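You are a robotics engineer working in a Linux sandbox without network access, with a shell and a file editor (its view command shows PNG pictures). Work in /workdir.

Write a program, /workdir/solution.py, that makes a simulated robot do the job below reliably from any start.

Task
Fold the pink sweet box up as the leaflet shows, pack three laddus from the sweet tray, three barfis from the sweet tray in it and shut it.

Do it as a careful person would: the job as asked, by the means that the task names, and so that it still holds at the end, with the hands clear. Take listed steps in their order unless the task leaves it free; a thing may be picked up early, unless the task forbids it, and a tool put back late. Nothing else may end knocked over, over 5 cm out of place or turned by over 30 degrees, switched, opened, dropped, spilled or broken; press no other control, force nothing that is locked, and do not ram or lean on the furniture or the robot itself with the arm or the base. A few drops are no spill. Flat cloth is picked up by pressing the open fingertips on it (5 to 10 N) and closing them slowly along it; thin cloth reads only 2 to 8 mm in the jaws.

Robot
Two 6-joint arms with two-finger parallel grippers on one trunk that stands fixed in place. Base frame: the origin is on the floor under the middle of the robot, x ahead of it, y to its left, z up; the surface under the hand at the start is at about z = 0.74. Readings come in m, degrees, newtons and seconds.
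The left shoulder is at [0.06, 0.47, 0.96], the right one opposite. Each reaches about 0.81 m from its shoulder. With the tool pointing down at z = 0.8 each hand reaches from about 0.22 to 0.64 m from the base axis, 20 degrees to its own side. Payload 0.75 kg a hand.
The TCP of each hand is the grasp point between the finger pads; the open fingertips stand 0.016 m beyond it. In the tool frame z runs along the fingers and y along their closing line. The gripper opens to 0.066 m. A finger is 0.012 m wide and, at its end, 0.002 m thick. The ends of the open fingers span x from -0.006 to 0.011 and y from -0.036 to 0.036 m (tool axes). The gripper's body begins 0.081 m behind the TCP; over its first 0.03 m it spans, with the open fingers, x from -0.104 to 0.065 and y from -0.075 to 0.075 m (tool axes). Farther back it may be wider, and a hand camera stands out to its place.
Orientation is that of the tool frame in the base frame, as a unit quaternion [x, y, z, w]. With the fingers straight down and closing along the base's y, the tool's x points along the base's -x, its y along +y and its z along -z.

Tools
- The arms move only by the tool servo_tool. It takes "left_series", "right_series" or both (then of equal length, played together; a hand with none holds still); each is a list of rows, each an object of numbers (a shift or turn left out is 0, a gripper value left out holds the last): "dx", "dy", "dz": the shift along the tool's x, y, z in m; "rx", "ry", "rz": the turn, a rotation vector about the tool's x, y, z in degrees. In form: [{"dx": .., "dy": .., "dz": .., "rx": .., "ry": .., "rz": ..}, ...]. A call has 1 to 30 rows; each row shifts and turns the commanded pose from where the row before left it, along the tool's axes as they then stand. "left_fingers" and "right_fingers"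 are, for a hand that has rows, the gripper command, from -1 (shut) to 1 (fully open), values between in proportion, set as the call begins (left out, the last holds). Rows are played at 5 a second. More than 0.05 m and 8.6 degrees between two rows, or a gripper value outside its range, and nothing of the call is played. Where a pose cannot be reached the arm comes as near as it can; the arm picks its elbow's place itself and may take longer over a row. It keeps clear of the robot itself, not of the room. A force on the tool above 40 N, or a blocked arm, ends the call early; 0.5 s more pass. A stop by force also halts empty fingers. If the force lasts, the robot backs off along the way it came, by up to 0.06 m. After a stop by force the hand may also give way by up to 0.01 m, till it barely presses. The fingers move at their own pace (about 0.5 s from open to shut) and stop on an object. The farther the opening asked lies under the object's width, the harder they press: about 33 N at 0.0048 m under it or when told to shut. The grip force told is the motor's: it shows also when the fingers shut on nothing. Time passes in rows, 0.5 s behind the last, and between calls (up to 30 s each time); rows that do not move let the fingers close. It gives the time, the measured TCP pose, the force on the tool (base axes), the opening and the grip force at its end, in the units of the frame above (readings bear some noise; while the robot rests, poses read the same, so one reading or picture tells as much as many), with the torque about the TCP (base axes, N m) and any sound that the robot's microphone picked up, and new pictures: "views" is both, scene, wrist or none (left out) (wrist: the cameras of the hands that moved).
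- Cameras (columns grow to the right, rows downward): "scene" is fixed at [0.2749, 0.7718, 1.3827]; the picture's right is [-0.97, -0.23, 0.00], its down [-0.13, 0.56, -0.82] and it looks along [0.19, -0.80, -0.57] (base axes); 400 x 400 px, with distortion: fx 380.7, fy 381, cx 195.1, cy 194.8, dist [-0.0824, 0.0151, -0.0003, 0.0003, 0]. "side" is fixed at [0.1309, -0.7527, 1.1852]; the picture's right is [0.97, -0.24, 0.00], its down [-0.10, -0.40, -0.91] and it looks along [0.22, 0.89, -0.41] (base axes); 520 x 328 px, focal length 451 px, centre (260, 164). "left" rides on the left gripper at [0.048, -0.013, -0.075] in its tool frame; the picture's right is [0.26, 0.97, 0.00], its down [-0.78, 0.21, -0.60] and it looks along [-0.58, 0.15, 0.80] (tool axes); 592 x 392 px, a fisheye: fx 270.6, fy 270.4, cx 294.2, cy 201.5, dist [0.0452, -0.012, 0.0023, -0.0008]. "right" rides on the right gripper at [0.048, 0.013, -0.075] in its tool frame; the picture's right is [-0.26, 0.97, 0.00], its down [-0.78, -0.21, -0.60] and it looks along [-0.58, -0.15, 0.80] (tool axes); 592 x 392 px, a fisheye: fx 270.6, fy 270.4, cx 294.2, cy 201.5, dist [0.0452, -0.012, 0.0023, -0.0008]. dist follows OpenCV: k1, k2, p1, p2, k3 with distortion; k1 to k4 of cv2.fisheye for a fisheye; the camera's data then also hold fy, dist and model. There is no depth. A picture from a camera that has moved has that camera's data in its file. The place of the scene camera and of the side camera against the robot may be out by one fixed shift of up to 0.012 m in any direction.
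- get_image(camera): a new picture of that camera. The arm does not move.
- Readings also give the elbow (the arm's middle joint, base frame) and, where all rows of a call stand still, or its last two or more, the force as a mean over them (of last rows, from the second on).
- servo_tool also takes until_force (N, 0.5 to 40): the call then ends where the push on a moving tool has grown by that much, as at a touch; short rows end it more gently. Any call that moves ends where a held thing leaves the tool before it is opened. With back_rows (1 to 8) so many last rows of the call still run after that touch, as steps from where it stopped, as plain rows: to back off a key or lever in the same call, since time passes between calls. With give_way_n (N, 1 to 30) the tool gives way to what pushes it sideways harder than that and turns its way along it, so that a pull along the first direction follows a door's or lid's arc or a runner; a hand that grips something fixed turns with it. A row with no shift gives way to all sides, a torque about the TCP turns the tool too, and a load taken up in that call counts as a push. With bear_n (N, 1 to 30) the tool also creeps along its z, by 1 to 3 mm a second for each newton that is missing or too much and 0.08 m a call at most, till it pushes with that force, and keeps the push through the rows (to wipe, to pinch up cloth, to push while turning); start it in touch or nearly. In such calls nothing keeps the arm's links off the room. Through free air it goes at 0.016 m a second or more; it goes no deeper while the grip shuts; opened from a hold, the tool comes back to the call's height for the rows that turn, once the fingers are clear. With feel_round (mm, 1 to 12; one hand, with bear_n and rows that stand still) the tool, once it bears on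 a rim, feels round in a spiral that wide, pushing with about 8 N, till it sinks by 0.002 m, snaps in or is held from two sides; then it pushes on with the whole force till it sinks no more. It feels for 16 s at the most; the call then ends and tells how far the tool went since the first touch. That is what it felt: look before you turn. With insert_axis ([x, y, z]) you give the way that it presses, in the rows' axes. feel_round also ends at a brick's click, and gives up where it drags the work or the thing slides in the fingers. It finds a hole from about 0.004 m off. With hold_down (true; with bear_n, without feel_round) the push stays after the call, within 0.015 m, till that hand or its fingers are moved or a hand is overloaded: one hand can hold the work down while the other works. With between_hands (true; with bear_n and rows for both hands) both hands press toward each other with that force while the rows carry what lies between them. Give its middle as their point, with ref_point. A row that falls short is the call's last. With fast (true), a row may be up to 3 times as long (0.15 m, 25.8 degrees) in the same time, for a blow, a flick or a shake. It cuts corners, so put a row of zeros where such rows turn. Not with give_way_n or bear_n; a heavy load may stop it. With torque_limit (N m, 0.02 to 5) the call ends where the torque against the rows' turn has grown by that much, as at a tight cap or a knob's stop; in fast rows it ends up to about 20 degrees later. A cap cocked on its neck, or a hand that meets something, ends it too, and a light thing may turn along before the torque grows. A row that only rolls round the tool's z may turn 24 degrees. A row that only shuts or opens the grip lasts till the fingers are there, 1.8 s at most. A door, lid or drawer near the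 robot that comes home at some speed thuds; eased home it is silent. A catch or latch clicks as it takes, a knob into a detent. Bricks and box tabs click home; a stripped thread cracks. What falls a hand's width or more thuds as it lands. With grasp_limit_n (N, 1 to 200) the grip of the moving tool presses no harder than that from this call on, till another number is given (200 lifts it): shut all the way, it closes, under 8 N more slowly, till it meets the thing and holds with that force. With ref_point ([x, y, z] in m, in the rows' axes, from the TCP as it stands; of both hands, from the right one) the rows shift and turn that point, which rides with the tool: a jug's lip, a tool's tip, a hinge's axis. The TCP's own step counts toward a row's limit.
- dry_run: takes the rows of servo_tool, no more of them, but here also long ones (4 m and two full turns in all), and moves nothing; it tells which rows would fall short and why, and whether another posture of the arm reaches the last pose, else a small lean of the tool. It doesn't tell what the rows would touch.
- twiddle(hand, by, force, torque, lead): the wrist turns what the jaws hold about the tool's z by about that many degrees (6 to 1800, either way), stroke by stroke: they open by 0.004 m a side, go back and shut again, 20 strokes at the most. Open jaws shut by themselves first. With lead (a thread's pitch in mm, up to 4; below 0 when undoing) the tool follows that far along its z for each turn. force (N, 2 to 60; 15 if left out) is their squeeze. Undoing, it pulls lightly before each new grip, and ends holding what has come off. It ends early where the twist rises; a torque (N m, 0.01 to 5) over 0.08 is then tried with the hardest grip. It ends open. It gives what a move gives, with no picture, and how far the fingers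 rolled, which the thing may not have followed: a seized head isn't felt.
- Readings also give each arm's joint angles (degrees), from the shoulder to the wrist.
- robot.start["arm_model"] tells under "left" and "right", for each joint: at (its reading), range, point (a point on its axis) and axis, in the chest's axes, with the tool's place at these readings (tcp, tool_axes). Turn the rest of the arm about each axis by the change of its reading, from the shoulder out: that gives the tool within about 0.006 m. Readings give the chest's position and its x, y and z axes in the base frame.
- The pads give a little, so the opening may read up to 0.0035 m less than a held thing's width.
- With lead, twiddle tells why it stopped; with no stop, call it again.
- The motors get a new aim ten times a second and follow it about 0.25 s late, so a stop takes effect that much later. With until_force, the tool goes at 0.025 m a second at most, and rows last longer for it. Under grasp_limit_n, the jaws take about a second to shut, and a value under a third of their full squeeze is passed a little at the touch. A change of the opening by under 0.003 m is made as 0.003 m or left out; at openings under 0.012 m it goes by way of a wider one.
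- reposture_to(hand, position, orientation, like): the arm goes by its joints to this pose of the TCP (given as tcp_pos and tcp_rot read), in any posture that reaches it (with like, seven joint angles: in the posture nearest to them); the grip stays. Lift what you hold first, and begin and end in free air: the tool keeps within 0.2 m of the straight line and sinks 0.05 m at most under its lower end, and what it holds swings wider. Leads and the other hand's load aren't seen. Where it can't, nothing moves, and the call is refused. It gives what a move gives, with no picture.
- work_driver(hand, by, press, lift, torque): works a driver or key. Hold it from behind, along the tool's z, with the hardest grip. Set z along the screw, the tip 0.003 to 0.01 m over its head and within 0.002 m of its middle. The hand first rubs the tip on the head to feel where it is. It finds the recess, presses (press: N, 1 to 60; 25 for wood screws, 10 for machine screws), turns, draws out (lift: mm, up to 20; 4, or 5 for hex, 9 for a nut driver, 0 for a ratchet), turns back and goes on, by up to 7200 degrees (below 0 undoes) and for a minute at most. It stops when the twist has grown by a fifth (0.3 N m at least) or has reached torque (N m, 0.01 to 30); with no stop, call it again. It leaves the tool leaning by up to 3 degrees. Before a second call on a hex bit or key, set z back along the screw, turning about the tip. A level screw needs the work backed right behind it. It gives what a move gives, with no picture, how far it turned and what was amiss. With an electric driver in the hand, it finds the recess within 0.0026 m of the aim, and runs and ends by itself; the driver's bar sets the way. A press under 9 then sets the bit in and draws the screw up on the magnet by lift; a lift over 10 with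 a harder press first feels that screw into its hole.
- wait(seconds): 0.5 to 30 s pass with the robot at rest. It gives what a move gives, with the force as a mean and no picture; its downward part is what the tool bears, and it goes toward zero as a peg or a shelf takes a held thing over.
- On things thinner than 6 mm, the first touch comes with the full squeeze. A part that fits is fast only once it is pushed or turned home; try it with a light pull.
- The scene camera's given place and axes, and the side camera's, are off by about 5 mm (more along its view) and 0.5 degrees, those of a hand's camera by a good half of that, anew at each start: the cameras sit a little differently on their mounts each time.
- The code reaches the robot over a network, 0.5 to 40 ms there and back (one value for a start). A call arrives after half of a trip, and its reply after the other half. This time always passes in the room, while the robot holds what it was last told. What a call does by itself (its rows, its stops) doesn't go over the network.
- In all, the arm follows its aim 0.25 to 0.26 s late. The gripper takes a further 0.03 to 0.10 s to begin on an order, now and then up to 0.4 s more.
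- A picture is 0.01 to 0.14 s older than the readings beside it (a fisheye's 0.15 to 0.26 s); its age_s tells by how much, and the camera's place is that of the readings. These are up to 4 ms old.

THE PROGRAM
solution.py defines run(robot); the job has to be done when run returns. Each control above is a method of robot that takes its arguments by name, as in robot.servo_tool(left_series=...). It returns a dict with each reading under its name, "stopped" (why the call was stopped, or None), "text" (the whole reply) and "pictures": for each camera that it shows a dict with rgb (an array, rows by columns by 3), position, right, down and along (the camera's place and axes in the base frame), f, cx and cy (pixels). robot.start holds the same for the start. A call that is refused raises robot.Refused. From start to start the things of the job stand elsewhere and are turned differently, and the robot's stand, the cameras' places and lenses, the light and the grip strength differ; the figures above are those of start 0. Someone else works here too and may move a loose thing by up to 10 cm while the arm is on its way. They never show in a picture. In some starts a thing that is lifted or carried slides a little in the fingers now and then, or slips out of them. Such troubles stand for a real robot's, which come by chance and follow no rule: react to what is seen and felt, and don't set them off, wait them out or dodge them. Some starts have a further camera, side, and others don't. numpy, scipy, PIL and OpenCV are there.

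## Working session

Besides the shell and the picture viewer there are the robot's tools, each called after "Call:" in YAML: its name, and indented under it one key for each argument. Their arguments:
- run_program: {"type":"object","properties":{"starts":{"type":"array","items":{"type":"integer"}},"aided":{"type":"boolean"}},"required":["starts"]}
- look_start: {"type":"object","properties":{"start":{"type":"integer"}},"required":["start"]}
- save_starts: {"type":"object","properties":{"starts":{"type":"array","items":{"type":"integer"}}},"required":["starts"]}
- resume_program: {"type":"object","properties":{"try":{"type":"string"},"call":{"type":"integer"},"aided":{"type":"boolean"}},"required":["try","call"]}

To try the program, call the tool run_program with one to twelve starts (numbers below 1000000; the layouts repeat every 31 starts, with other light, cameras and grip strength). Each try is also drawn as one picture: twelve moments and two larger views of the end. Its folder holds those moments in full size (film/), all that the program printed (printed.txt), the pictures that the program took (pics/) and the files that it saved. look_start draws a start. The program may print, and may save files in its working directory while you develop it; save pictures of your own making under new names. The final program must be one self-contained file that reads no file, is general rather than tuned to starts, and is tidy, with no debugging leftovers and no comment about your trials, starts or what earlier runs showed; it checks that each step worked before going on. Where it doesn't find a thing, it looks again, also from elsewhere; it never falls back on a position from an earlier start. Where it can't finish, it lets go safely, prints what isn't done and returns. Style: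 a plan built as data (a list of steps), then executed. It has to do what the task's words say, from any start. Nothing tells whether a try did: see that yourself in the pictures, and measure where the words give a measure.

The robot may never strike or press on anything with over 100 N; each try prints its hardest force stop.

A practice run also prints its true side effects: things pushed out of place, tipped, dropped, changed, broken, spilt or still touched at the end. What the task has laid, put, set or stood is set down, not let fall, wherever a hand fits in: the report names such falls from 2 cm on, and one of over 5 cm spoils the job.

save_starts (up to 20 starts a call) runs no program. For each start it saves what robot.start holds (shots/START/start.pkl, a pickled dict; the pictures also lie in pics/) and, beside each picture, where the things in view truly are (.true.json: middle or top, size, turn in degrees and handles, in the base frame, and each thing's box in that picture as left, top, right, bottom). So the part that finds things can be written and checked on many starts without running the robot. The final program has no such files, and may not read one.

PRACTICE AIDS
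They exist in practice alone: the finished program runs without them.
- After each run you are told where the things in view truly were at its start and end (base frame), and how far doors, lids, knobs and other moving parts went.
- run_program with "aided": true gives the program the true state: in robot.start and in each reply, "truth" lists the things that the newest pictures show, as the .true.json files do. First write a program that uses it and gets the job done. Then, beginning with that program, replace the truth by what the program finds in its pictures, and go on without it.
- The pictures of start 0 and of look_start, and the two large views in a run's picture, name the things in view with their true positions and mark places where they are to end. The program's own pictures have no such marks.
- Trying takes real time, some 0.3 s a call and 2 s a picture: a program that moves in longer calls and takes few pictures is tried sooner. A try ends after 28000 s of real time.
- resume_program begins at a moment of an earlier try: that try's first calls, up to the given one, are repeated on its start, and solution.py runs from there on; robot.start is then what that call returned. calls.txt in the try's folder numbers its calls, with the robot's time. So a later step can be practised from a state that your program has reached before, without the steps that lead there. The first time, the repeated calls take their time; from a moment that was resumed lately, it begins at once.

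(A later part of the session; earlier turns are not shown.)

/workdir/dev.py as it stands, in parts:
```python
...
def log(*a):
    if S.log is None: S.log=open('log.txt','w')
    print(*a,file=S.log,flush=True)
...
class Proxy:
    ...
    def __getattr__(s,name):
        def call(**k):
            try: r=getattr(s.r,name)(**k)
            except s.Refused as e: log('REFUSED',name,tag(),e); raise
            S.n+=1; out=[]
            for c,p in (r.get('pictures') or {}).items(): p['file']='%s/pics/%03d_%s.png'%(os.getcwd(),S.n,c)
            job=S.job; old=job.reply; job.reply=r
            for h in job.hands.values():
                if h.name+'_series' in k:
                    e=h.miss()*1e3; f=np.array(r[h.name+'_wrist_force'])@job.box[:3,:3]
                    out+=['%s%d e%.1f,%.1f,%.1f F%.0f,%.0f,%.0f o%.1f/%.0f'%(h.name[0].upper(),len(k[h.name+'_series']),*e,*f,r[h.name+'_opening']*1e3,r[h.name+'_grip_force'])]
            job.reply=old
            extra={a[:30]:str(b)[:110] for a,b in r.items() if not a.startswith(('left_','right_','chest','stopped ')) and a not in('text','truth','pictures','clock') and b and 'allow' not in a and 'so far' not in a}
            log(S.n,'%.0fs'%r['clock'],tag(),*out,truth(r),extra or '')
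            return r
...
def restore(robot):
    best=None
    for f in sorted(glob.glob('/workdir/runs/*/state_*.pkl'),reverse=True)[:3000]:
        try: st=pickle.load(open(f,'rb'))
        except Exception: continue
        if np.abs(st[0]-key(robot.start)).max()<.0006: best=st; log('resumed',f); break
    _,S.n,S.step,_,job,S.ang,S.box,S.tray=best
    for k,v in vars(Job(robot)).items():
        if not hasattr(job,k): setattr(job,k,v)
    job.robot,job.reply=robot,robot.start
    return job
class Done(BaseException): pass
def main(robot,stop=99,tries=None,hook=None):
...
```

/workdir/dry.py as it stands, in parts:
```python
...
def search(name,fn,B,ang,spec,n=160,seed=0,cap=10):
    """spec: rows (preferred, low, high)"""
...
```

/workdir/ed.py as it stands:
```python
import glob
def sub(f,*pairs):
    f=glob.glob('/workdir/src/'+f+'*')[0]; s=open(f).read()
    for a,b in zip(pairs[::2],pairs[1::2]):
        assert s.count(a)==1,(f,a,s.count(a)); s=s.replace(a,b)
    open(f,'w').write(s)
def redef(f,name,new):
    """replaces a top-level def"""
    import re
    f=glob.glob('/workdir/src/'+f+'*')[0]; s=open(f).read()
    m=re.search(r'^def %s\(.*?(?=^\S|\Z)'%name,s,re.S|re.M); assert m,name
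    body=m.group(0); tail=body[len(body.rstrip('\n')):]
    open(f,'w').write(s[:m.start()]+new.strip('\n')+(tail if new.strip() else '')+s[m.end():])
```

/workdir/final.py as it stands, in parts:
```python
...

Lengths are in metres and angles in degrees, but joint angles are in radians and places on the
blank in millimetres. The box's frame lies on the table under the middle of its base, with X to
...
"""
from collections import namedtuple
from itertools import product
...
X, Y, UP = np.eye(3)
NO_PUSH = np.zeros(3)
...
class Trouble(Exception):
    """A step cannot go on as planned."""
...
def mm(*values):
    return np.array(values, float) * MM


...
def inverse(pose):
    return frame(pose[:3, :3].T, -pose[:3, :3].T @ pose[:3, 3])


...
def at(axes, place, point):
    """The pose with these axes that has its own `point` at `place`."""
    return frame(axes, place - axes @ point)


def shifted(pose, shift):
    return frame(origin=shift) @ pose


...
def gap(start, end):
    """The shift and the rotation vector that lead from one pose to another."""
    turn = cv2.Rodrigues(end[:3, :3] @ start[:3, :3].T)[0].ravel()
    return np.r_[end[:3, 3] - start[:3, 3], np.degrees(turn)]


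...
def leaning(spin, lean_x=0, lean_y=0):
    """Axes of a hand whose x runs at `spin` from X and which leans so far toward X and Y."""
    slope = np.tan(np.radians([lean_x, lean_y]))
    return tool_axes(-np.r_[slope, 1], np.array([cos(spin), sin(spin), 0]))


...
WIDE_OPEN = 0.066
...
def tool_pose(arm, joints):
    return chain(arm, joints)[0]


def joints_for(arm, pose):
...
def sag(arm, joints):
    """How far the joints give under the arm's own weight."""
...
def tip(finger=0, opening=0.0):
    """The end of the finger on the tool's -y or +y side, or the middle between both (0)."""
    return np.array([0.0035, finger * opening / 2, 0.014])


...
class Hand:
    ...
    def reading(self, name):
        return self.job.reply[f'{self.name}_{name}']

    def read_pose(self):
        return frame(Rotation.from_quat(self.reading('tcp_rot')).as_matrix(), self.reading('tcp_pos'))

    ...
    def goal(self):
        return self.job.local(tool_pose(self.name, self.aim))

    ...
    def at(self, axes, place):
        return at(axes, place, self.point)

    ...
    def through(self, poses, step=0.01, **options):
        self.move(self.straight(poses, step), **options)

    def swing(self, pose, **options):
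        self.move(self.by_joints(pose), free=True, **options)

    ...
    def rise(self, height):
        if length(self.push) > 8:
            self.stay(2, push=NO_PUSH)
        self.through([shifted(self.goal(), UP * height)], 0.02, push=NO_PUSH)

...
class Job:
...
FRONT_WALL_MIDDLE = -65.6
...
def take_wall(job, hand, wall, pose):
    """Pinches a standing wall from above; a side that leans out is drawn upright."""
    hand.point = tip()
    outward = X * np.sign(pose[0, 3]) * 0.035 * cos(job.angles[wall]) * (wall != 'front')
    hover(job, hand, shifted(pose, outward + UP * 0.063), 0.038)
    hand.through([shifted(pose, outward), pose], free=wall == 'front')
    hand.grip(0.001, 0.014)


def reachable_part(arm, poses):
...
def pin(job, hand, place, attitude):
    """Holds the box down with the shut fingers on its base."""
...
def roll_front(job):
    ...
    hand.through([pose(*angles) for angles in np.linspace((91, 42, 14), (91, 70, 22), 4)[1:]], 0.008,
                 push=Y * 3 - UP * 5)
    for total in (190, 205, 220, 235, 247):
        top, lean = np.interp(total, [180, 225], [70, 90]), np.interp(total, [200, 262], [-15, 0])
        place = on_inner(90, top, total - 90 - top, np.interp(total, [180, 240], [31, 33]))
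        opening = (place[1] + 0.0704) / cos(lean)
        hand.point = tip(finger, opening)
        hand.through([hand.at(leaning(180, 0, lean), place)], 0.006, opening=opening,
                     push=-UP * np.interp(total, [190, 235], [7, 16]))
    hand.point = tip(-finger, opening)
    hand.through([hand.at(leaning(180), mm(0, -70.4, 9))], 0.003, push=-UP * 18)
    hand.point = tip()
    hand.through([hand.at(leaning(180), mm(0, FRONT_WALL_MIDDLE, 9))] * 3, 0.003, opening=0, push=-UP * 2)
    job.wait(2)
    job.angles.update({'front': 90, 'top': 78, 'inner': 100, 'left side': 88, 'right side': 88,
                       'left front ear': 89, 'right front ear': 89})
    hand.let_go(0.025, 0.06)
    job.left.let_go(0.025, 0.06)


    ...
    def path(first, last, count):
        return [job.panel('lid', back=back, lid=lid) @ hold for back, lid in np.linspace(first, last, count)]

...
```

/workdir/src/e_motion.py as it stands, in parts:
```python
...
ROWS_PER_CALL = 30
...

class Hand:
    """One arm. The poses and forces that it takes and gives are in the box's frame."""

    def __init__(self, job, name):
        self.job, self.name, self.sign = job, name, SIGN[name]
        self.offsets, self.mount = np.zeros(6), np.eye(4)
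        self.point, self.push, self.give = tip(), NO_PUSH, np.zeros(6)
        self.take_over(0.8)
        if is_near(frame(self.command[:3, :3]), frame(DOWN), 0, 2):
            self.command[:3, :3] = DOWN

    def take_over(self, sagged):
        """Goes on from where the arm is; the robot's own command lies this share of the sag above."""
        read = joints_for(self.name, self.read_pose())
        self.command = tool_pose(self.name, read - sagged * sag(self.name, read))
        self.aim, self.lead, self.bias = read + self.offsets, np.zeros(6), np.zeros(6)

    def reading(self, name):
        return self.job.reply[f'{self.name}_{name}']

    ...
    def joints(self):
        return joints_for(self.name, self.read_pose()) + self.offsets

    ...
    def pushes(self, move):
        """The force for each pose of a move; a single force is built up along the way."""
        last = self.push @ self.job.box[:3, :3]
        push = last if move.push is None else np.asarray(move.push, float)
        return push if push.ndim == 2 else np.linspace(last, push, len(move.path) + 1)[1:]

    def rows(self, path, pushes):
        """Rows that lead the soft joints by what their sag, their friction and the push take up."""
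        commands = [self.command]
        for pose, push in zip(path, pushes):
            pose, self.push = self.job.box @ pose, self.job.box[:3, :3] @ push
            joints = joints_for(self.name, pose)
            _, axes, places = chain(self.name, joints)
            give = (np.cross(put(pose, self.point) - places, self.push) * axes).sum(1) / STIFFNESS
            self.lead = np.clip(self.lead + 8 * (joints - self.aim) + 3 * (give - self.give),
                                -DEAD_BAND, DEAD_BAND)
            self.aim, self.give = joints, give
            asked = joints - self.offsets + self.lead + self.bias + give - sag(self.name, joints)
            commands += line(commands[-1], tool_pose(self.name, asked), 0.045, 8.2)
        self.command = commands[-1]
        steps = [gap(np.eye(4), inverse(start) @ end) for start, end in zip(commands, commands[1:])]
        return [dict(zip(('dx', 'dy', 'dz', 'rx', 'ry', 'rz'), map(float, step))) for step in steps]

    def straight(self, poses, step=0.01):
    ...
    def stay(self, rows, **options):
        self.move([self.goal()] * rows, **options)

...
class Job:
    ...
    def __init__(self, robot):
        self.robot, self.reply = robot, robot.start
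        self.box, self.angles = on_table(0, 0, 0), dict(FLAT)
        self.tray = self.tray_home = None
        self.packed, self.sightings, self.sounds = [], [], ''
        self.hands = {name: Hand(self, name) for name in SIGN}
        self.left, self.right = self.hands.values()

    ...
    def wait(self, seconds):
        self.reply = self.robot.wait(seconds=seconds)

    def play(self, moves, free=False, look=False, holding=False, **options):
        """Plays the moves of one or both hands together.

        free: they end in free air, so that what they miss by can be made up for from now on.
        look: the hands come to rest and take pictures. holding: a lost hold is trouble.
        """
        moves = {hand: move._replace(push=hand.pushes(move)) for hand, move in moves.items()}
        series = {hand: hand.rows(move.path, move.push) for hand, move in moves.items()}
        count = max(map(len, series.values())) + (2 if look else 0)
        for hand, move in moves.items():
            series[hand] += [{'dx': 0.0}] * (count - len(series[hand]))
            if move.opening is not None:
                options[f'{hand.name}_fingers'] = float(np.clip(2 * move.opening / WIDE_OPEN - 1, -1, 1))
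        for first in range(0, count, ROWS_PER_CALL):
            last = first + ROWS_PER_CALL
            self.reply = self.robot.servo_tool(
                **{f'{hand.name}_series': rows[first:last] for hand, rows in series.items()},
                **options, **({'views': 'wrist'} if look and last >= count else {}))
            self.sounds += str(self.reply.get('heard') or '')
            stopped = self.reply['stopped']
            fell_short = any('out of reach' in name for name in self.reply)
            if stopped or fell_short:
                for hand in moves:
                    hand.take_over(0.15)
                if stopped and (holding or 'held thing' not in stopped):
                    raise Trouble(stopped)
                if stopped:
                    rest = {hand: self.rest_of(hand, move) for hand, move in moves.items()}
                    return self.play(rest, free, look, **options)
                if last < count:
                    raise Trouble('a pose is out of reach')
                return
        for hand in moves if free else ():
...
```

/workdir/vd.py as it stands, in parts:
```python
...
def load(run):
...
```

```bash
cd /workdir && sed -n 4,22p runs/041*/log.txt | cut -c1-150; grep -h "inner[0-9]\| top \| wall \|deep\|squeeze\|let go" runs/039*/log.txt runs/040*/log.txt | cut -c1-130; python - <<'P'
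import pickle,glob
for d in sorted(glob.glob('runs/0[34]*')):
    try: f=open(d+'/raw.pkl','rb')
    except: continue
    while True:
        try: x=pickle.load(f)
        except EOFError: break
        if x[3]['stopped']: print(d[5:8],x[1],x[3]['stopped'][:200],x[3][x[0]+'_opening'])
P
grep -n "def reset" -A6 core.py
```

```text
139 r wall e2.3,1.2,4.9|0.9 F-3,-5,2 o53.6 0.1 347,117,741,-25 inner=12 top=48 front=85 fearR=92 fearL=89 
140 r top e2.6,2.1,3.8|0.9 F-1,-1,5 o54.0 1.0 347,117,741,-25 top=73 inner=17 fearR=94 fearL=91 
141 r inner190 e0.2,-2.7,-1.2|0.2 F-2,-5,6 o40.0 0.2 347,117,741,-25 top=92 front=82 fearR=89 fearL=89 
142 r inner205 e0.4,-2.5,-2.0|0.5 F-2,-3,8 o40.3 0.5 347,117,741,-25 top=82 inner=43 front=84 
143 r inner220 e-1.3,-5.9,-9.8|1.2 F-1,-2,4 o32.6 1.0 347,117,741,-25 front=88 inner=60 top=94 
144 r inner235 e-0.2,-3.5,-7.9|0.6 F-0,1,7 o29.2 2.5 347,117,741,-25 inner=62 top=96 
145 r inner247 e1.1,-0.2,-4.0|0.4 F2,4,6 o23.7 4.5 347,116,741,-25  
146 r deep e1.6,0.5,0.5|0.7 F-2,-2,15 o23.7 9.7 347,116,741,-25  
147 r squeeze e1.3,-0.1,0.8|0.5 F3,6,0 o8.1 24.3 347,116,741,-25 inner=108 front=90 top=72 
148 wait 2 347,116,742,-25 
149 r let go e2.0,1.0,4.1|0.6 F-0,-2,-0 o25.2 0.1 347,116,741,-25 inner=104 top=74 
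150 r rise e0.2,-3.3,-3.3|0.4 F-1,0,-1 o25.2 0.1 347,116,741,-25 top=75 inner=104 
151 l ease e0.4,-2.5,1.1|0.6 F-0,-0,-3 o0.0 25.8 347,115,741,-25  
152 l rise e-0.1,-1.7,0.7|0.3 F-0,-0,-3 o0.0 25.9 347,115,741,-25  
153 l park e0.7,-2.2,0.1|0.5 F3,-1,-0 o0.0 25.9 347,115,741,-25 sideR=88 sideL=88 
154 r park e0.5,0.1,0.1|0.5 F1,2,-0 o25.2 0.1 347,115,741,-25  
155    look scene 347,115,741,-25  | front=90 top=76 inner=103 sideL=88 fearL=90 bearL=81 sideR=88 fearR=90 bearR=81
156    look side 347,115,741,-25  | front=90 top=76 inner=103 sideL=88 fearL=90 bearL=81 sideR=88 fearR=90 bearR=81
139 r wall e2.3,1.3,5.0|0.7 F-2,-5,3 o53.6 0.1 347,117,741,-25 inner=13 top=47 front=85 fearR=92 fearL=89 
140 r top e2.6,2.3,3.7|1.2 F-1,-2,4 o54.0 1.0 347,117,741,-25 top=71 inner=18 front=87 fearR=94 fearL=94 
141 r inner190 e-0.2,-3.1,-3.3|0.6 F-2,-3,4 o40.3 0.0 347,117,741,-25 top=93 inner=16 front=85 fearR=89 fearL=89 
142 r inner205 e0.1,-2.5,-0.9|0.4 F-2,-3,6 o40.3 0.3 347,117,741,-25 top=91 inner=28 front=86 
143 r inner220 e0.6,-2.0,-1.9|0.3 F-1,-1,3 o33.3 1.2 347,117,741,-25 inner=39 top=97 front=88 {'stopped': 'stopped in row 2 (right
139 r wall e1.8,1.1,4.7|0.9 F-3,-4,3 o53.6 0.1 347,117,741,-25 inner=13 top=48 front=84 fearR=92 fearL=88 
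140 r top e2.1,2.3,3.6|0.8 F-1,-2,5 o54.0 1.0 347,117,741,-25 top=71 inner=18 front=86 fearR=94 fearL=93 
141 r inner190 e-0.6,-3.1,-3.0|0.6 F-2,-3,4 o40.3 0.0 347,117,741,-25 top=92 inner=16 front=85 fearR=89 fearL=89 
142 r inner205 e-0.1,-2.2,-1.5|0.3 F-2,-3,6 o40.3 0.4 347,117,741,-25 inner=28 front=86 
143 r inner220 e0.2,-1.8,-0.8|0.4 F0,0,3 o32.6 1.3 347,117,741,-25 top=97 inner=37 front=88 {'stopped': 'stopped in row 2 (right h
144 r inner220 on e0.3,-1.6,-0.4|0.4 F-2,-5,1 o32.9 2.7 347,117,741,-25 inner=36 
145 r inner235 e1.7,1.0,7.9|0.8 F0,-0,2 o29.6 0.4 349,120,741,-25 inner=39 {'stopped': 'stopped in row 2 (right hand): the held th
146 r inner235 on e1.8,1.5,8.5|0.6 F-2,-5,6 o28.1 4.6 349,120,741,-25  
147 r inner250 e1.0,1.1,10.2|0.6 F-2,-2,1 o20.0 5.8 350,122,742,-25 top=98 inner=55 {'stopped': 'stopped in row 1 (right hand): th
148 r inner250 on e1.8,2.2,10.1|0.9 F-2,-5,4 o20.0 5.8 351,124,742,-25  
149 r inner262 e2.0,3.6,11.7|1.0 F-3,-7,2 o16.3 13.1 353,128,741,-25 top=91 inner=69 
150 r inner270 e1.2,2.1,12.5|1.0 F-4,-8,4 o15.5 32.7 353,128,742,-25 top=89 inner=73 
152 r let go e2.8,5.0,19.8|1.4 F-4,-5,-1 o24.1 4.3 353,127,744,-25,tilt2 top=85 inner=59 back=2 
035 wall stopped in row 3 (right hand): the force on the tool passed its limit at 42 N (the readings are from after the stop); the commanded pose is now the measured one 0.0414
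039 inner220 stopped in row 2 (right hand): the held thing left the tool; the commanded pose is now the measured one 0.0333
040 inner220 stopped in row 2 (right hand): the held thing left the tool; the commanded pose is now the measured one 0.0326
040 inner235 stopped in row 2 (right hand): the held thing left the tool; the commanded pose is now the measured one 0.0296
040 inner250 stopped in row 1 (right hand): the held thing left the tool; the commanded pose is now the measured one 0.02
30:    def reset(s,k=.15):
31-        q=s.q()-s.off; s.cmd=fk(s.h,q-k*sag(s.h,q)); s.aim=None; s.lead=np.zeros(6); s.bias=np.zeros(6)
32-    def q(s): return ik(s.h,tcp(s.rig.r,s.h))[0]+s.off
33-    def pose(s): return fk(s.h,s.q())
34-    def goal(s): return s.pose() if s.aim is None else fk(s.h,s.aim)
35-    def error(s): return put(s.goal(),s.point)-put(s.pose(),s.point)
36-    def rows(s,path,comp=True,push=None):
```

```bash
cd /workdir && cat > solution.py <<'P'
import sys; sys.path.insert(0,'/workdir')
import dev
from dev import *
def hook(job):
    R,L=job.right,job.left
    def rd(h): return np.round(gap(h.command,h.read_pose())*[1e3,1e3,1e3,1,1,1],1)
    def sync(h):
        job.reply=job.robot.reposture_to(hand=h.name,position=h.command[:3,3].tolist(),orientation=Rotation.from_matrix(h.command[:3,:3]).as_quat().tolist(),like=list(h.reading('joint angles')))
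        log('sync',h.name,rd(h),job.reply['text'][:300].replace('\n',' | '))
    pin(job,L,(0,54),(180,0,33)); log(rd(L),L.reading('wrist_force'))
    R.swing(at(leaning(180),mm(0,-100,140),tip())); log(rd(R), 'sag',gap(R.command,tool_pose('right',R.aim-R.offsets))*1e3)
    for k in range(2):
        R.through([shifted(R.goal(),-UP*.02)]); log(rd(R))
        sync(R)
        job.reply=job.robot.servo_tool(right_series=[dict(dz=.01*(1-2*k))]*4,until_force=.5); log(job.reply['stopped'],rd(R),rd(L),L.reading('wrist_force'))
        sync(R); sync(L); log(L.reading('wrist_force'))
        R.through([shifted(R.goal(),UP*.02)]); log(rd(R))
    L.rise(.05)
def run(robot): dev.main(robot,hook=hook)
P
```

```text
(no output)
```

Call:
resume_program:
  try: "053_start0"
  call: 183

```text
start 0: the program ran to its end; ended at 487 s after 18 calls; force stops 0; side effects: none; picture: runs/056_start0/film.png
truly, at the start (base frame, m): pink sweet box middle [0.381, 0.105, 0.741], turned -58.0 degrees; laddu middle [0.314, -0.228, 0.76], turned -97.0 degrees; pink sweet box inside top [0.383, 0.106, 0.743], turned -58.0 degrees; laddu middle [0.464, -0.22, 0.76], turned -177.0 degrees; laddu middle [0.389, -0.224, 0.76], turned -137.0 degrees; barfi middle [0.46, -0.144, 0.754], turned 89.0 degrees; barfi middle [0.385, -0.148, 0.754], turned 94.0 degrees; barfi middle [0.31, -0.152, 0.754], turned 99.0 degrees; sweet tray middle [0.387, -0.186, 0.747], turned 93.0 degrees; pink sweet box front wall middle [0.304, 0.056, 0.741], turned to -0.0 degrees (shut 90.0, open 0.0); pink sweet box wall top middle [0.282, 0.043, 0.741], turned to -0.0 degrees (shut 90.0, open 0.0); pink sweet box inner wall middle [0.26, 0.029, 0.741], turned to 0.0 degrees (shut 90.0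, open 0.0); pink sweet box left front ear middle [0.241, 0.152, 0.741], turned to -0.0 degrees (shut 90.0, open 0.0); pink sweet box left side middle [0.321, 0.202, 0.741], turned to 0.0 degrees (shut 90.0, open 0.0); pink sweet box right front ear middle [0.362, -0.041, 0.741], turned to -0.0 degrees (shut 90.0, open 0.0); pink sweet box right side middle [0.442, 0.008, 0.741], turned to 0.0 degrees (shut 90.0, open 0.0)
truly, at the end (base frame, m): pink sweet box middle [0.344, 0.126, 0.742], turned -23.0 degrees; laddu middle [0.312, -0.226, 0.76], turned -98.0 degrees; pink sweet box inside top [0.345, 0.127, 0.743], turned -23.0 degrees; laddu middle [0.462, -0.222, 0.76], turned -179.0 degrees; laddu middle [0.387, -0.224, 0.76], turned -138.0 degrees; barfi middle [0.46, -0.146, 0.754], turned 88.0 degrees; barfi middle [0.385, -0.148, 0.754], turned 93.0 degrees; barfi middle [0.31, -0.15, 0.754], turned 98.0 degrees; pink sweet box back wall middle [0.38, 0.21, 0.741], turned to -0.0 degrees (shut 90.0, open 0.0); pink sweet box left back ear middle [0.308, 0.217, 0.767], turned to 81.1 degrees (shut 90.0, open 0.0); pink sweet box right back ear middle [0.436, 0.164, 0.767], turned to 76.0 degrees (shut 90.0, open 0.0); pink sweet box left side middle [0.257, 0.163, 0.764], turned to 82.4 degrees (shut 90.0, open 0.0); pink sweet box right side middle [0.431, 0.088, 0.764], turned to 82.8 degrees (shut 90.0, open 0.0); pink sweet box lid middle [0.414, 0.289, 0.741], turned to 0.0 degrees (shut 90.0, open 0.0); pink sweet box inner wall middle [0.288, -0.004, 0.76], turned to 0.0 degrees (shut 90.0, open 0.0); pink sweet box wall top middle [0.298, 0.019, 0.754], turned to 0.1 degrees (shut 90.0, open 0.0)
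truly, parts that move: pink sweet box front wall turns from 90 (shut) to 0 (open) degrees: -0 at the start, -0 to 14.6 on the way, 14.6 at the end; pink sweet box wall top turns from 90 (shut) to 0 (open) degrees: -0 at the start, -0 to 0.1 on the way, 0.1 at the end; pink sweet box inner wall turns from 90 (shut) to 0 (open) degrees: 0 at the start, 0 to 0 on the way, 0 at the end; pink sweet box left front ear turns from 90 (shut) to 0 (open) degrees: -0 at the start, -0 to 84 on the way, 84 at the end; pink sweet box left side turns from 90 (shut) to 0 (open) degrees: 0 at the start, 0 to 82.4 on the way, 82.4 at the end; pink sweet box right front ear turns from 90 (shut) to 0 (open) degrees: -0 at the start, -0 to 78.9 on the way, 78.9 at the end; pink sweet box right side turns from 90 (shut) to 0 (open) degrees: 0 at the start, 0 to 82.9 on the way, 82.8 at the end; pink sweet box left back ear turns from 90 (shut) to 0 (open) degrees: 81.1 at the start, 81.1 to 81.1 on the way, 81.1 at the end
```

```bash
cd /workdir && cut -c1-250 $(./last)/log.txt
```

```text
resumed /workdir/runs/055_start0/state_183.pkl
184 469s pin>hover>swing L8 e1.4,0.6,-0.3 F-2,1,-0 o0.0/26  
    sight_box (344,130,-23.4) moved -0.1,1.1,-0.2 err -0.1,5.2,-0.4 m83 s0.87
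185 471s pin L7 e0.7,-1.6,2.0 F-3,2,5 o0.0/25  
186 472s pin L3 e0.7,-1.4,1.3 F-4,1,26 o0.0/25  
[ 6.5 -9.5 11.5 -2.  -0.2  0.4] [-3.0, 2.6, 26.4]
187 475s swing R10 e-0.5,0.1,-0.7 F0,-6,-0 o65.9/0  
[-0.7 -3.  -7.5 -0.7  0.4  0.1] sag [-3.24170041e-01 -3.22432919e+00 -6.77251768e+00 -1.04795597e+03
  3.37082629e+02 -1.77507452e+02]
188 476s  R2 e0.8,0.2,0.8 F-0,1,1 o65.9/0  
[ 1.  -1.9 -2.1 -0.4  0.1  0.2]
189 476s   
sync right [ 1.  -1.8 -4.4 -0.5  0.2  0.1] clock: 476.5 | left_tcp_pos: [0.3817, 0.1803, 0.7615] | left_tcp_rot: [0.154, 0.939, -0.302, -0.05] | left_wrist_force: [-2.2, 1.4, 26.3] | left_wrist_torque: [-0.12, 0.21, -0.09] | left_opening: 0.0 | left_
190 478s  R4 e0.2,-2.0,-16.1 F0,-0,-1 o65.9/0  {'stopped': 'stopped in row 2 (right hand): the force on the tool changed by as much as was asked; the commanded pose now l'}
stopped in row 2 (right hand): the force on the tool changed by as much as was asked; the commanded pose now lies on the row's line, as far along as the tool got [ -0.3  -3.5 -19.   -1.2   0.5   0.1] [ 6.6 -9.9 12.2 -2.  -0.1  0.7] [0.0, 0.9, 4.8]
191 479s   
sync right [ -0.9  -5.2 -15.7  -1.7   0.9   0.1] clock: 478.6 | left_tcp_pos: [0.3817, 0.18, 0.7623] | left_tcp_rot: [0.15, 0.94, -0.303, -0.052] | left_wrist_force: [-0.6, -0.9, 2.6] | left_wrist_torque: [-0.02, -0.03, 0.05] | left_opening: 0.0 | le
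192 479s   
sync left [ 6.5 -9.8 11.7 -1.7 -0.7  0.8] clock: 479.3 | left_tcp_pos: [0.3816, 0.1801, 0.7617] | left_tcp_rot: [0.151, 0.941, -0.299, -0.046] | left_wrist_force: [1.7, -4.3, 19.6] | left_wrist_torque: [-0.14, 0.15, -0.04] | left_opening: 0.0 | left_
[1.7, -4.3, 19.6]
193 480s  R2 e0.4,-0.9,-5.4 F0,0,-2 o65.9/0  
[ -1.   -5.1 -26.8  -2.5   1.3  -0. ]
194 481s  R2 e-0.3,0.1,-1.9 F0,1,0 o65.9/0  
[-0.  -1.6 -4.8 -0.4  0.4 -0. ]
195 482s   
sync right [-0.2 -2.1 -6.3 -0.6  0.4 -0. ] clock: 481.9 | left_tcp_pos: [0.3815, 0.1803, 0.7617] | left_tcp_rot: [0.151, 0.941, -0.298, -0.046] | left_wrist_force: [2.8, -3.9, 18.4] | left_wrist_torque: [-0.19, 0.11, 0.0] | left_opening: 0.0 | left_g
196 483s  R4 e-0.2,-1.4,-1.1 F-0,-3,-1 o65.9/0  {'stopped': 'stopped in row 1 (right hand): the force on the tool changed by as much as was asked; the commanded pose now l'}
stopped in row 1 (right hand): the force on the tool changed by as much as was asked; the commanded pose now lies on the row's line, as far along as the tool got [-0.5 -2.9 -4.  -1.   0.5 -0. ] [ 6.2 -9.6 12.2 -1.6 -0.5  1.1] [0.4, 0.0, 3.3]
197 484s   
sync right [-0.2 -2.2 -7.4 -0.6  0.4 -0. ] clock: 483.6 | left_tcp_pos: [0.3813, 0.1803, 0.7623] | left_tcp_rot: [0.148, 0.942, -0.299, -0.047] | left_wrist_force: [-0.5, 0.4, 4.0] | left_wrist_torque: [0.0, -0.02, 0.04] | left_opening: 0.0 | left_gr
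198 484s   
sync left [ 6.4 -9.6 11.7 -1.5 -0.7  1. ] clock: 484.4 | left_tcp_pos: [0.3815, 0.1803, 0.7617] | left_tcp_rot: [0.15, 0.942, -0.298, -0.046] | left_wrist_force: [2.1, -3.6, 18.2] | left_wrist_torque: [-0.13, 0.14, 0.0] | left_opening: 0.0 | left_gri
[2.1, -3.6, 18.2]
199 485s  R2 e0.7,-1.2,-5.3 F0,1,-1 o65.9/0  
[ -0.9  -5.5 -26.7  -2.6   1.2  -0. ]
200 486s rise L2 e-0.1,-0.7,2.4 F0,-0,-2 o0.0/26  
201 487s rise L3 e-4.5,-0.2,-0.7 F0,-0,-1 o0.0/26  
```

```bash
cd /workdir && python - <<'P'
from ed import *
s=open('src/e_motion.py').read()
a=s.index("        self.point, self.push, self.give = tip()"); b=s.index("    def reading(self")
s=s[:a]+'''        self.point, self.bias = tip(), np.zeros(6)
        self.settle()

    def settle(self):
        """Aims at where the arm is now, with no push."""
        read = joints_for(self.name, self.read_pose())
        self.command = tool_pose(self.name, read - sag(self.name, read))
        self.aim, self.lead, self.give, self.push = read + self.offsets, np.zeros(6), np.zeros(6), NO_PUSH

    def renew(self, command):
        """Tells the robot a commanded pose outright, since a stop makes it drop those of both arms."""
        self.job.reply = self.job.robot.reposture_to(
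            hand=self.name, position=command[:3, 3].tolist(), like=list(self.reading('joint angles')),
            orientation=Rotation.from_matrix(command[:3, :3]).as_quat().tolist())

'''+s[b:]
s=s.replace('''    def rows(self, path, pushes):
        """Rows that lead the soft joints by what their sag, their friction and the push take up."""''','''    def commands(self, path, pushes):
        """Poses that lead the soft joints by what their sag, their friction and the push take up."""''')
s=s.replace('''        self.command = commands[-1]
        steps = [gap(np.eye(4), inverse(start) @ end) for start, end in zip(commands, commands[1:])]
        return [dict(zip(('dx', 'dy', 'dz', 'rx', 'ry', 'rz'), map(float, step))) for step in steps]
''','''        self.command = commands[-1]
        return commands
''')
s=s.replace('''class Hand:
''','''def as_rows(commands):
    steps = [gap(np.eye(4), inverse(start) @ end) for start, end in zip(commands, commands[1:])]
    return [dict(zip(('dx', 'dy', 'dz', 'rx', 'ry', 'rz'), map(float, step))) for step in steps]


class Hand:
''')
a=s.index("        moves = {hand: move._replace(push")
s=s[:a]+'''        if not self.in_step:
            for hand in self.hands.values():
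                hand.settle()
                hand.renew(hand.command)
            self.in_step = True
        series = {hand: hand.commands(move.path, hand.pushes(move)) for hand, move in moves.items()}
        count, done = max(map(len, series.values())) - 1 + (2 if look else 0), 0
        for hand, move in moves.items():
            series[hand] += [hand.command] * (count + 1 - len(series[hand]))
            if move.opening is not None:
                options[f'{hand.name}_fingers'] = float(np.clip(2 * move.opening / WIDE_OPEN - 1, -1, 1))
        self.in_step = False
        while done < count:
            last = min(done + ROWS_PER_CALL, count)
            self.reply = self.robot.servo_tool(
                **{f'{hand.name}_series': as_rows(poses[done:last + 1]) for hand, poses in series.items()},
                **options, **({'views': 'wrist'} if look and last == count else {}))
            self.sounds += str(self.reply.get('heard') or '')
            stopped = self.reply['stopped']
            if any('out of reach' in name for name in self.reply):
                raise Trouble('a pose is out of reach')
            if stopped:
                row = re.search(r'row (\\d+).*held thing', stopped)
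                if holding or not row:
                    raise Trouble(stopped)
                last = done + int(row[1])
                for hand in self.hands.values():
                    hand.renew(series[hand][last] if hand in series else hand.command)
                if last == count and look:
                    last -= 1
            done = last
        self.in_step = True
        for hand in moves if free else ():
            hand.bias = np.clip(hand.bias + 0.5 * (hand.aim - hand.joints()), -0.03, 0.03)
'''
s=s.replace("        self.packed, self.sightings, self.sounds = [], [], ''\n","        self.packed, self.sightings, self.sounds, self.in_step = [], [], '', False\n")
open('src/e_motion.py','w').write(s)
sub('a',"from collections import","import re\nfrom collections import")
sub('j',"""                hand.take_over(0.15)
""","""                continue
""")
sub('h',"""    hand.point = tip(-finger, opening)
    hand.through([hand.at(leaning(180), mm(0, -70.4, 9))], 0.003, push=-UP * 18)
    hand.point = tip()
    hand.through([hand.at(leaning(180), mm(0, FRONT_WALL_MIDDLE, 9))] * 3, 0.003, opening=0, push=-UP * 2)
    job.wait(2)
""","""    hand.point = tip()
    hand.through([hand.at(leaning(180), mm(0, FRONT_WALL_MIDDLE, 14))] * 5, 0.003, opening=0, push=-UP * 12,
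                 grasp_limit_n=12)
    hand.through([hand.at(leaning(180), mm(0, FRONT_WALL_MIDDLE, 7))] * 3, 0.002, push=-UP * 24)
    job.wait(2)
    hand.stay(3, push=-UP * 4, grasp_limit_n=200)
""")
s=open('dev.py').read()
s=s.replace("    job.robot,job.reply=robot,robot.start\n","    job.robot,job.reply=robot,robot.start; job.in_step=True\n")
open('dev.py','w').write(s)
P
./stub "tries=1,stop=14"
```

```text
(no output)
```

Call:
resume_program:
  try: "053_start0"
  call: 183
  aided: true

```text
start 0: the program ran to its end; ended at 507 s after 22 calls; force stops 0; side effects: none; picture: runs/057_start0/film.png
truly, at the start (base frame, m): pink sweet box middle [0.381, 0.105, 0.741], turned -58.0 degrees; laddu middle [0.314, -0.228, 0.76], turned -97.0 degrees; pink sweet box inside top [0.383, 0.106, 0.743], turned -58.0 degrees; laddu middle [0.464, -0.22, 0.76], turned -177.0 degrees; laddu middle [0.389, -0.224, 0.76], turned -137.0 degrees; barfi middle [0.46, -0.144, 0.754], turned 89.0 degrees; barfi middle [0.385, -0.148, 0.754], turned 94.0 degrees; barfi middle [0.31, -0.152, 0.754], turned 99.0 degrees; sweet tray middle [0.387, -0.186, 0.747], turned 93.0 degrees; pink sweet box front wall middle [0.304, 0.056, 0.741], turned to -0.0 degrees (shut 90.0, open 0.0); pink sweet box wall top middle [0.282, 0.043, 0.741], turned to -0.0 degrees (shut 90.0, open 0.0); pink sweet box inner wall middle [0.26, 0.029, 0.741], turned to 0.0 degrees (shut 90.0, open 0.0); pink sweet box left front ear middle [0.241, 0.152, 0.741], turned to -0.0 degrees (shut 90.0, open 0.0); pink sweet box left side middle [0.321, 0.202, 0.741], turned to 0.0 degrees (shut 90.0, open 0.0); pink sweet box right front ear middle [0.362, -0.041, 0.741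], turned to -0.0 degrees (shut 90.0, open 0.0); pink sweet box right side middle [0.442, 0.008, 0.741], turned to 0.0 degrees (shut 90.0, open 0.0)
truly, at the end (base frame, m): pink sweet box middle [0.343, 0.126, 0.742], turned -24.0 degrees; laddu middle [0.312, -0.226, 0.76], turned -98.0 degrees; pink sweet box inside top [0.344, 0.127, 0.743], turned -24.0 degrees; laddu middle [0.462, -0.222, 0.76], turned -179.0 degrees; laddu middle [0.387, -0.224, 0.76], turned -138.0 degrees; barfi middle [0.46, -0.146, 0.754], turned 88.0 degrees; barfi middle [0.385, -0.148, 0.754], turned 93.0 degrees; barfi middle [0.31, -0.15, 0.754], turned 98.0 degrees; pink sweet box left back ear middle [0.308, 0.218, 0.767], turned to 80.4 degrees (shut 90.0, open 0.0); pink sweet box left side middle [0.257, 0.164, 0.764], turned to 82.7 degrees (shut 90.0, open 0.0); pink sweet box wall top middle [0.304, 0.037, 0.78], turned to 50.4 degrees (shut 90.0, open 0.0); pink sweet box inner wall middle [0.312, 0.056, 0.792], turned to 56.2 degrees (shut 90.0, open 0.0); pink sweet box left lid wing middle [0.321, 0.333, 0.742], turned to 0.3 degrees (shut 90.0, open 0.0); pink sweet box back wall middle [0.38, 0.209, 0.742], turned to 0.0 degrees (shut 90.0, open 0.0); pink sweet box right front ear middle [0.376, 0.035, 0.767], turned to 82.5 degrees (shut 90.0, open 0.0); pink sweet box lid middle [0.415, 0.289, 0.742], turned to -0.0 degrees (shut 90.0, open 0.0)
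truly, parts that move: pink sweet box front wall turns from 90 (shut) to 0 (open) degrees: -0 at the start, -0 to 90.7 on the way, 50.6 at the end; pink sweet box wall top turns from 90 (shut) to 0 (open) degrees: -0 at the start, -0 to 92.1 on the way, 50.4 at the end; pink sweet box inner wall turns from 90 (shut) to 0 (open) degrees: 0 at the start, 0 to 110.5 on the way, 56.2 at the end; pink sweet box left front ear turns from 90 (shut) to 0 (open) degrees: -0 at the start, -0 to 90.2 on the way, 84.6 at the end; pink sweet box left side turns from 90 (shut) to 0 (open) degrees: 0 at the start, 0 to 92 on the way, 82.7 at the end; pink sweet box right front ear turns from 90 (shut) to 0 (open) degrees: -0 at the start, -0 to 97.7 on the way, 82.5 at the end; pink sweet box right side turns from 90 (shut) to 0 (open) degrees: 0 at the start, 0 to 89.3 on the way, 88.2 at the end; pink sweet box left back ear turns from 90 (shut) to 0 (open) degrees: 81.1 at the start, 80.4 to 81.1 on the way, 80.4 at the end
Could not fold up the front wall and roll it in: it does not look right afterwards.
Not done: fold up the front wall and roll it in; lock the front wall; fold up the back wall; fold the lid's flaps; pack laddu number 1; pack laddu number 2; pack laddu number 3; pack barfi number 1; pack barfi number 2; pack barfi number 3; shut the box; put the tray back
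```

```bash
cd /workdir && ./st 057 12 13
```

```text
=== 12 fold up the front wall and roll it in @183
184 470s roll_front>take_wall>hover>swing L14 e0.0,0.7,-2.3 F0,0,0 o37.7/0  feL84 fr15 beR76 
    sight_box (343,128,-23.6) moved -0.7,-1.1,-0.3 err -0.7,3.0,-0.6 m56 s0.91
185 472s roll_front>take_wall L8 e-0.4,-0.4,0.2 F-2,1,1 o37.7/0  
186 474s roll_front>take_wall>grip L3 e0.5,-0.3,0.4 F-2,1,1 o1.9/33 [344,125,742,-24] sL91 fr13 
187 475s roll_front L2 e0.7,-0.1,-0.0 F0,-1,16 o1.9/33 [344,125,741,-24] 
188 477s roll_front>hover>swing R11 e1.6,-0.7,-1.2 F0,-3,1 o53.6/0  
    sight_box (341,125,-23.8) moved -2.0,-2.8,-0.1 err -2.6,0.2,0.2 m14 s0.17
189 479s roll_front R5 e0.6,-0.6,-0.8 F0,-2,2 o53.6/0  
190 485s roll_front R26 e2.3,-0.6,2.5 F-0,-9,3 o53.3/0 [346,128,741,-22] in12 top43 fr91 feR97 feL90 
191 486s roll_front R3 e1.8,1.7,2.1 F1,-7,6 o53.6/0  top67 in25 
192 487s roll_front R2 e1.4,-1.7,-1.0 F0,-5,6 o40.3/0  top80 in28 fr87 feR92 sR88 
193 488s roll_front R2 e1.6,-1.9,-2.9 F-0,-0,6 o37.7/1  in47 feR90 
194 489s roll_front R2 e1.2,-6.2,-10.3 F1,-3,3 o35.2/2 [345,127,741,-23] in63 top88 
195 490s roll_front R2 e0.9,-4.7,-10.8 F0,0,5 o28.9/2  in68 top92 sR89 
196 492s roll_front R1 e-0.7,-1.2,-7.7 F0,0,6 o23.3/6 [344,125,741,-24] 
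197 494s roll_front R7 e-2.9,1.0,-4.9 F-1,3,-0 o22.2/9 [341,123,742,-25] in75 top88 
198 495s roll_front R6 e-3.3,0.5,-2.3 F-1,7,20 o21.5/11 [341,123,741,-25] in79 top85 
199 498s roll_front>wait  
200 500s roll_front R3 e1.3,-0.5,-0.4 F1,-0,-2 o8.1/22 [345,127,743,-23,t1] fr90 in110 top70 
201 500s roll_front>let_go R2 e-0.1,5.4,8.4 F1,2,-1 o25.5/1 [344,126,741,-23] in88 fr88 
202 502s roll_front>let_go R3 e-1.1,-1.5,-4.0 F0,-0,-2 o25.2/0 [343,125,741,-24] in56 top50 fr51 feR83 
203 503s roll_front>let_go L2 e0.7,-0.6,2.2 F-0,0,-2 o24.8/0 [343,126,742,-24] sL83 feL85 
204 504s roll_front>let_go L3 e1.0,-0.5,0.6 F0,0,-2 o24.8/0  
205 507s watch  
   fit_box (345,130,-23.7) err 1.6,4.2,0.3 m513 s0.86 fr 46/? in 33/56.2 2.2s
END 205 507s cpu 3 {'fr': 51, 'top': 50, 'in': 56, 'feL': 85, 'sL': 83, 'feR': 82, 'sR': 88, 'beL': 80, 'wL': 0, 'bk': 0, 'lid': 0, 'beR': 76, 'tk': 0, 'wR': 0}
```

```bash
cd /workdir && python - <<'P'
from ed import *
sub('h',"""    hand.through([hand.at(leaning(180), mm(0, FRONT_WALL_MIDDLE, 14))] * 5, 0.003, opening=0, push=-UP * 12,
                 grasp_limit_n=12)
    hand.through([hand.at(leaning(180), mm(0, FRONT_WALL_MIDDLE, 7))] * 3, 0.002, push=-UP * 24)
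    job.wait(2)
    hand.stay(3, push=-UP * 4, grasp_limit_n=200)
""","""    hand.move([hand.at(leaning(180), mm(0, FRONT_WALL_MIDDLE, 16))] * 5, opening=0, push=-UP * 10)
    job.wait(2)
    hand.through([hand.at(leaning(180), mm(0, FRONT_WALL_MIDDLE, 8))] * 3, 0.002, push=-UP * 22, opening=0, grasp_limit_n=9)
    job.wait(1)
    hand.stay(3, opening=0.02, grasp_limit_n=200)
""","np.interp(total, [190, 235], [7, 16])","np.interp(total, [190, 235], [7, 10])")
P
./stub "tries=1,stop=14"
```

```text
(no output)
```

Call:
resume_program:
  try: "053_start0"
  call: 183
  aided: true

```text
start 0: the program ran to its end; ended at 507 s after 23 calls; force stops 0; side effects: none; picture: runs/058_start0/film.png
truly, at the start (base frame, m): pink sweet box middle [0.381, 0.105, 0.741], turned -58.0 degrees; laddu middle [0.314, -0.228, 0.76], turned -97.0 degrees; pink sweet box inside top [0.383, 0.106, 0.743], turned -58.0 degrees; laddu middle [0.464, -0.22, 0.76], turned -177.0 degrees; laddu middle [0.389, -0.224, 0.76], turned -137.0 degrees; barfi middle [0.46, -0.144, 0.754], turned 89.0 degrees; barfi middle [0.385, -0.148, 0.754], turned 94.0 degrees; barfi middle [0.31, -0.152, 0.754], turned 99.0 degrees; sweet tray middle [0.387, -0.186, 0.747], turned 93.0 degrees; pink sweet box front wall middle [0.304, 0.056, 0.741], turned to -0.0 degrees (shut 90.0, open 0.0); pink sweet box wall top middle [0.282, 0.043, 0.741], turned to -0.0 degrees (shut 90.0, open 0.0); pink sweet box inner wall middle [0.26, 0.029, 0.741], turned to 0.0 degrees (shut 90.0, open 0.0); pink sweet box left front ear middle [0.241, 0.152, 0.741], turned to -0.0 degrees (shut 90.0, open 0.0); pink sweet box left side middle [0.321, 0.202, 0.741], turned to 0.0 degrees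 (shut 90.0, open 0.0); pink sweet box right front ear middle [0.362, -0.041, 0.741], turned to -0.0 degrees (shut 90.0, open 0.0); pink sweet box right side middle [0.442, 0.008, 0.741], turned to 0.0 degrees (shut 90.0, open 0.0)
truly, at the end (base frame, m): pink sweet box middle [0.343, 0.126, 0.742], turned -24.0 degrees; laddu middle [0.312, -0.226, 0.76], turned -98.0 degrees; pink sweet box inside top [0.344, 0.128, 0.743], turned -24.0 degrees; laddu middle [0.462, -0.222, 0.76], turned -179.0 degrees; laddu middle [0.387, -0.224, 0.76], turned -138.0 degrees; barfi middle [0.46, -0.146, 0.754], turned 88.0 degrees; barfi middle [0.385, -0.148, 0.754], turned 93.0 degrees; barfi middle [0.31, -0.15, 0.754], turned 98.0 degrees; pink sweet box left back ear middle [0.309, 0.221, 0.767], turned to 73.3 degrees (shut 90.0, open 0.0); pink sweet box left side middle [0.257, 0.164, 0.764], turned to 82.7 degrees (shut 90.0, open 0.0); pink sweet box wall top middle [0.304, 0.037, 0.78], turned to 43.7 degrees (shut 90.0, open 0.0); pink sweet box inner wall middle [0.313, 0.057, 0.791], turned to 63.8 degrees (shut 90.0, open 0.0); pink sweet box left lid wing middle [0.322, 0.334, 0.742], turned to 0.2 degrees (shut 90.0, open 0.0); pink sweet box back wall middle [0.381, 0.21, 0.741], turned to -0.0 degrees (shut 90.0, open 0.0); pink sweet box right front ear middle [0.376, 0.036, 0.767], turned to 82.5 degrees (shut 90.0, open 0.0); pink sweet box lid middle [0.416, 0.289, 0.741], turned to 0.0 degrees (shut 90.0, open 0.0)
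truly, parts that move: pink sweet box front wall turns from 90 (shut) to 0 (open) degrees: -0 at the start, -0 to 90.7 on the way, 51.5 at the end; pink sweet box wall top turns from 90 (shut) to 0 (open) degrees: -0 at the start, -0 to 78.8 on the way, 43.7 at the end; pink sweet box inner wall turns from 90 (shut) to 0 (open) degrees: 0 at the start, 0 to 109.8 on the way, 63.8 at the end; pink sweet box left front ear turns from 90 (shut) to 0 (open) degrees: -0 at the start, -0 to 90.2 on the way, 84.6 at the end; pink sweet box left side turns from 90 (shut) to 0 (open) degrees: 0 at the start, 0 to 92 on the way, 82.7 at the end; pink sweet box right front ear turns from 90 (shut) to 0 (open) degrees: -0 at the start, -0 to 97.8 on the way, 82.5 at the end; pink sweet box right side turns from 90 (shut) to 0 (open) degrees: 0 at the start, 0 to 88.3 on the way, 88.1 at the end; pink sweet box left back ear turns from 90 (shut) to 0 (open) degrees: 81.1 at the start, 73.3 to 81.1 on the way, 73.3 at the end
Could not fold up the front wall and roll it in: it does not look right afterwards.
Not done: fold up the front wall and roll it in; lock the front wall; fold up the back wall; fold the lid's flaps; pack laddu number 1; pack laddu number 2; pack laddu number 3; pack barfi number 1; pack barfi number 2; pack barfi number 3; shut the box; put the tray back
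```

```bash
cd /workdir && ./st 058 12 13 | tail -n +9
```

```text
189 479s roll_front R5 e0.2,1.1,0.4 F0,-1,2 o53.6/0  
190 485s roll_front R26 e2.2,0.1,2.6 F-0,-9,2 o53.3/0 [346,128,741,-22] in12 top42 fr91 feR97 feL90 
191 486s roll_front R3 e1.8,1.3,3.0 F0,-7,6 o53.3/0  top66 in24 
192 487s roll_front R2 e1.8,-1.2,-0.9 F-0,-6,7 o40.3/0  top77 in30 fr88 feR93 sR88 
193 488s roll_front R2 e1.5,-1.0,-1.6 F-0,-3,6 o37.7/1  in48 feR91 
194 489s roll_front R2 e1.1,-2.3,-3.5 F1,-3,5 o35.2/2  in64 
195 490s roll_front R2 e1.0,-2.0,-4.8 F-0,-2,6 o28.5/1 [346,127,741,-23] in77 feR89 
196 491s roll_front R1 e0.6,-2.4,-6.6 F-1,-3,3 o21.1/1 [345,127,741,-23] in88 
197 493s roll_front R5 e-0.4,-0.7,-7.1 F-1,-2,2 o8.1/33 [344,127,741,-24] fr90 in110 top70 
198 496s roll_front>wait [344,126,741,-24] 
199 497s roll_front R6 e-0.8,-0.5,-3.4 F-0,4,19 o8.9/10  
200 499s roll_front>wait  
201 500s roll_front R3 e-0.8,-3.1,-3.1 F-0,-5,22 o18.9/0 [344,127,741,-24] in108 top69 
202 501s roll_front>let_go R2 e-0.3,2.5,2.1 F-1,-0,-3 o25.2/1  in98 fr88 top66 
203 502s roll_front>let_go R3 e-0.9,-0.9,-4.1 F-1,0,-2 o24.8/0 [343,126,741,-24] in64 top44 fr52 feR83 
204 503s roll_front>let_go L2 e0.1,-0.2,1.4 F0,0,-2 o24.8/0 [343,126,742,-24] sL83 beL73 feL85 
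205 504s roll_front>let_go L3 e0.9,-0.7,1.3 F0,-0,-2 o24.8/0  
206 507s watch  
   fit_box (345,131,-23.8) err 2.3,5.0,0.2 m504 s0.85 fr 46/? in 34/63.8 2.3s
END 206 507s cpu 3 {'fr': 52, 'top': 44, 'in': 64, 'feL': 85, 'sL': 83, 'feR': 82, 'sR': 88, 'beL': 73, 'wL': 0, 'bk': 0, 'lid': 0, 'beR': 76, 'tk': 0, 'wR': 0}
```

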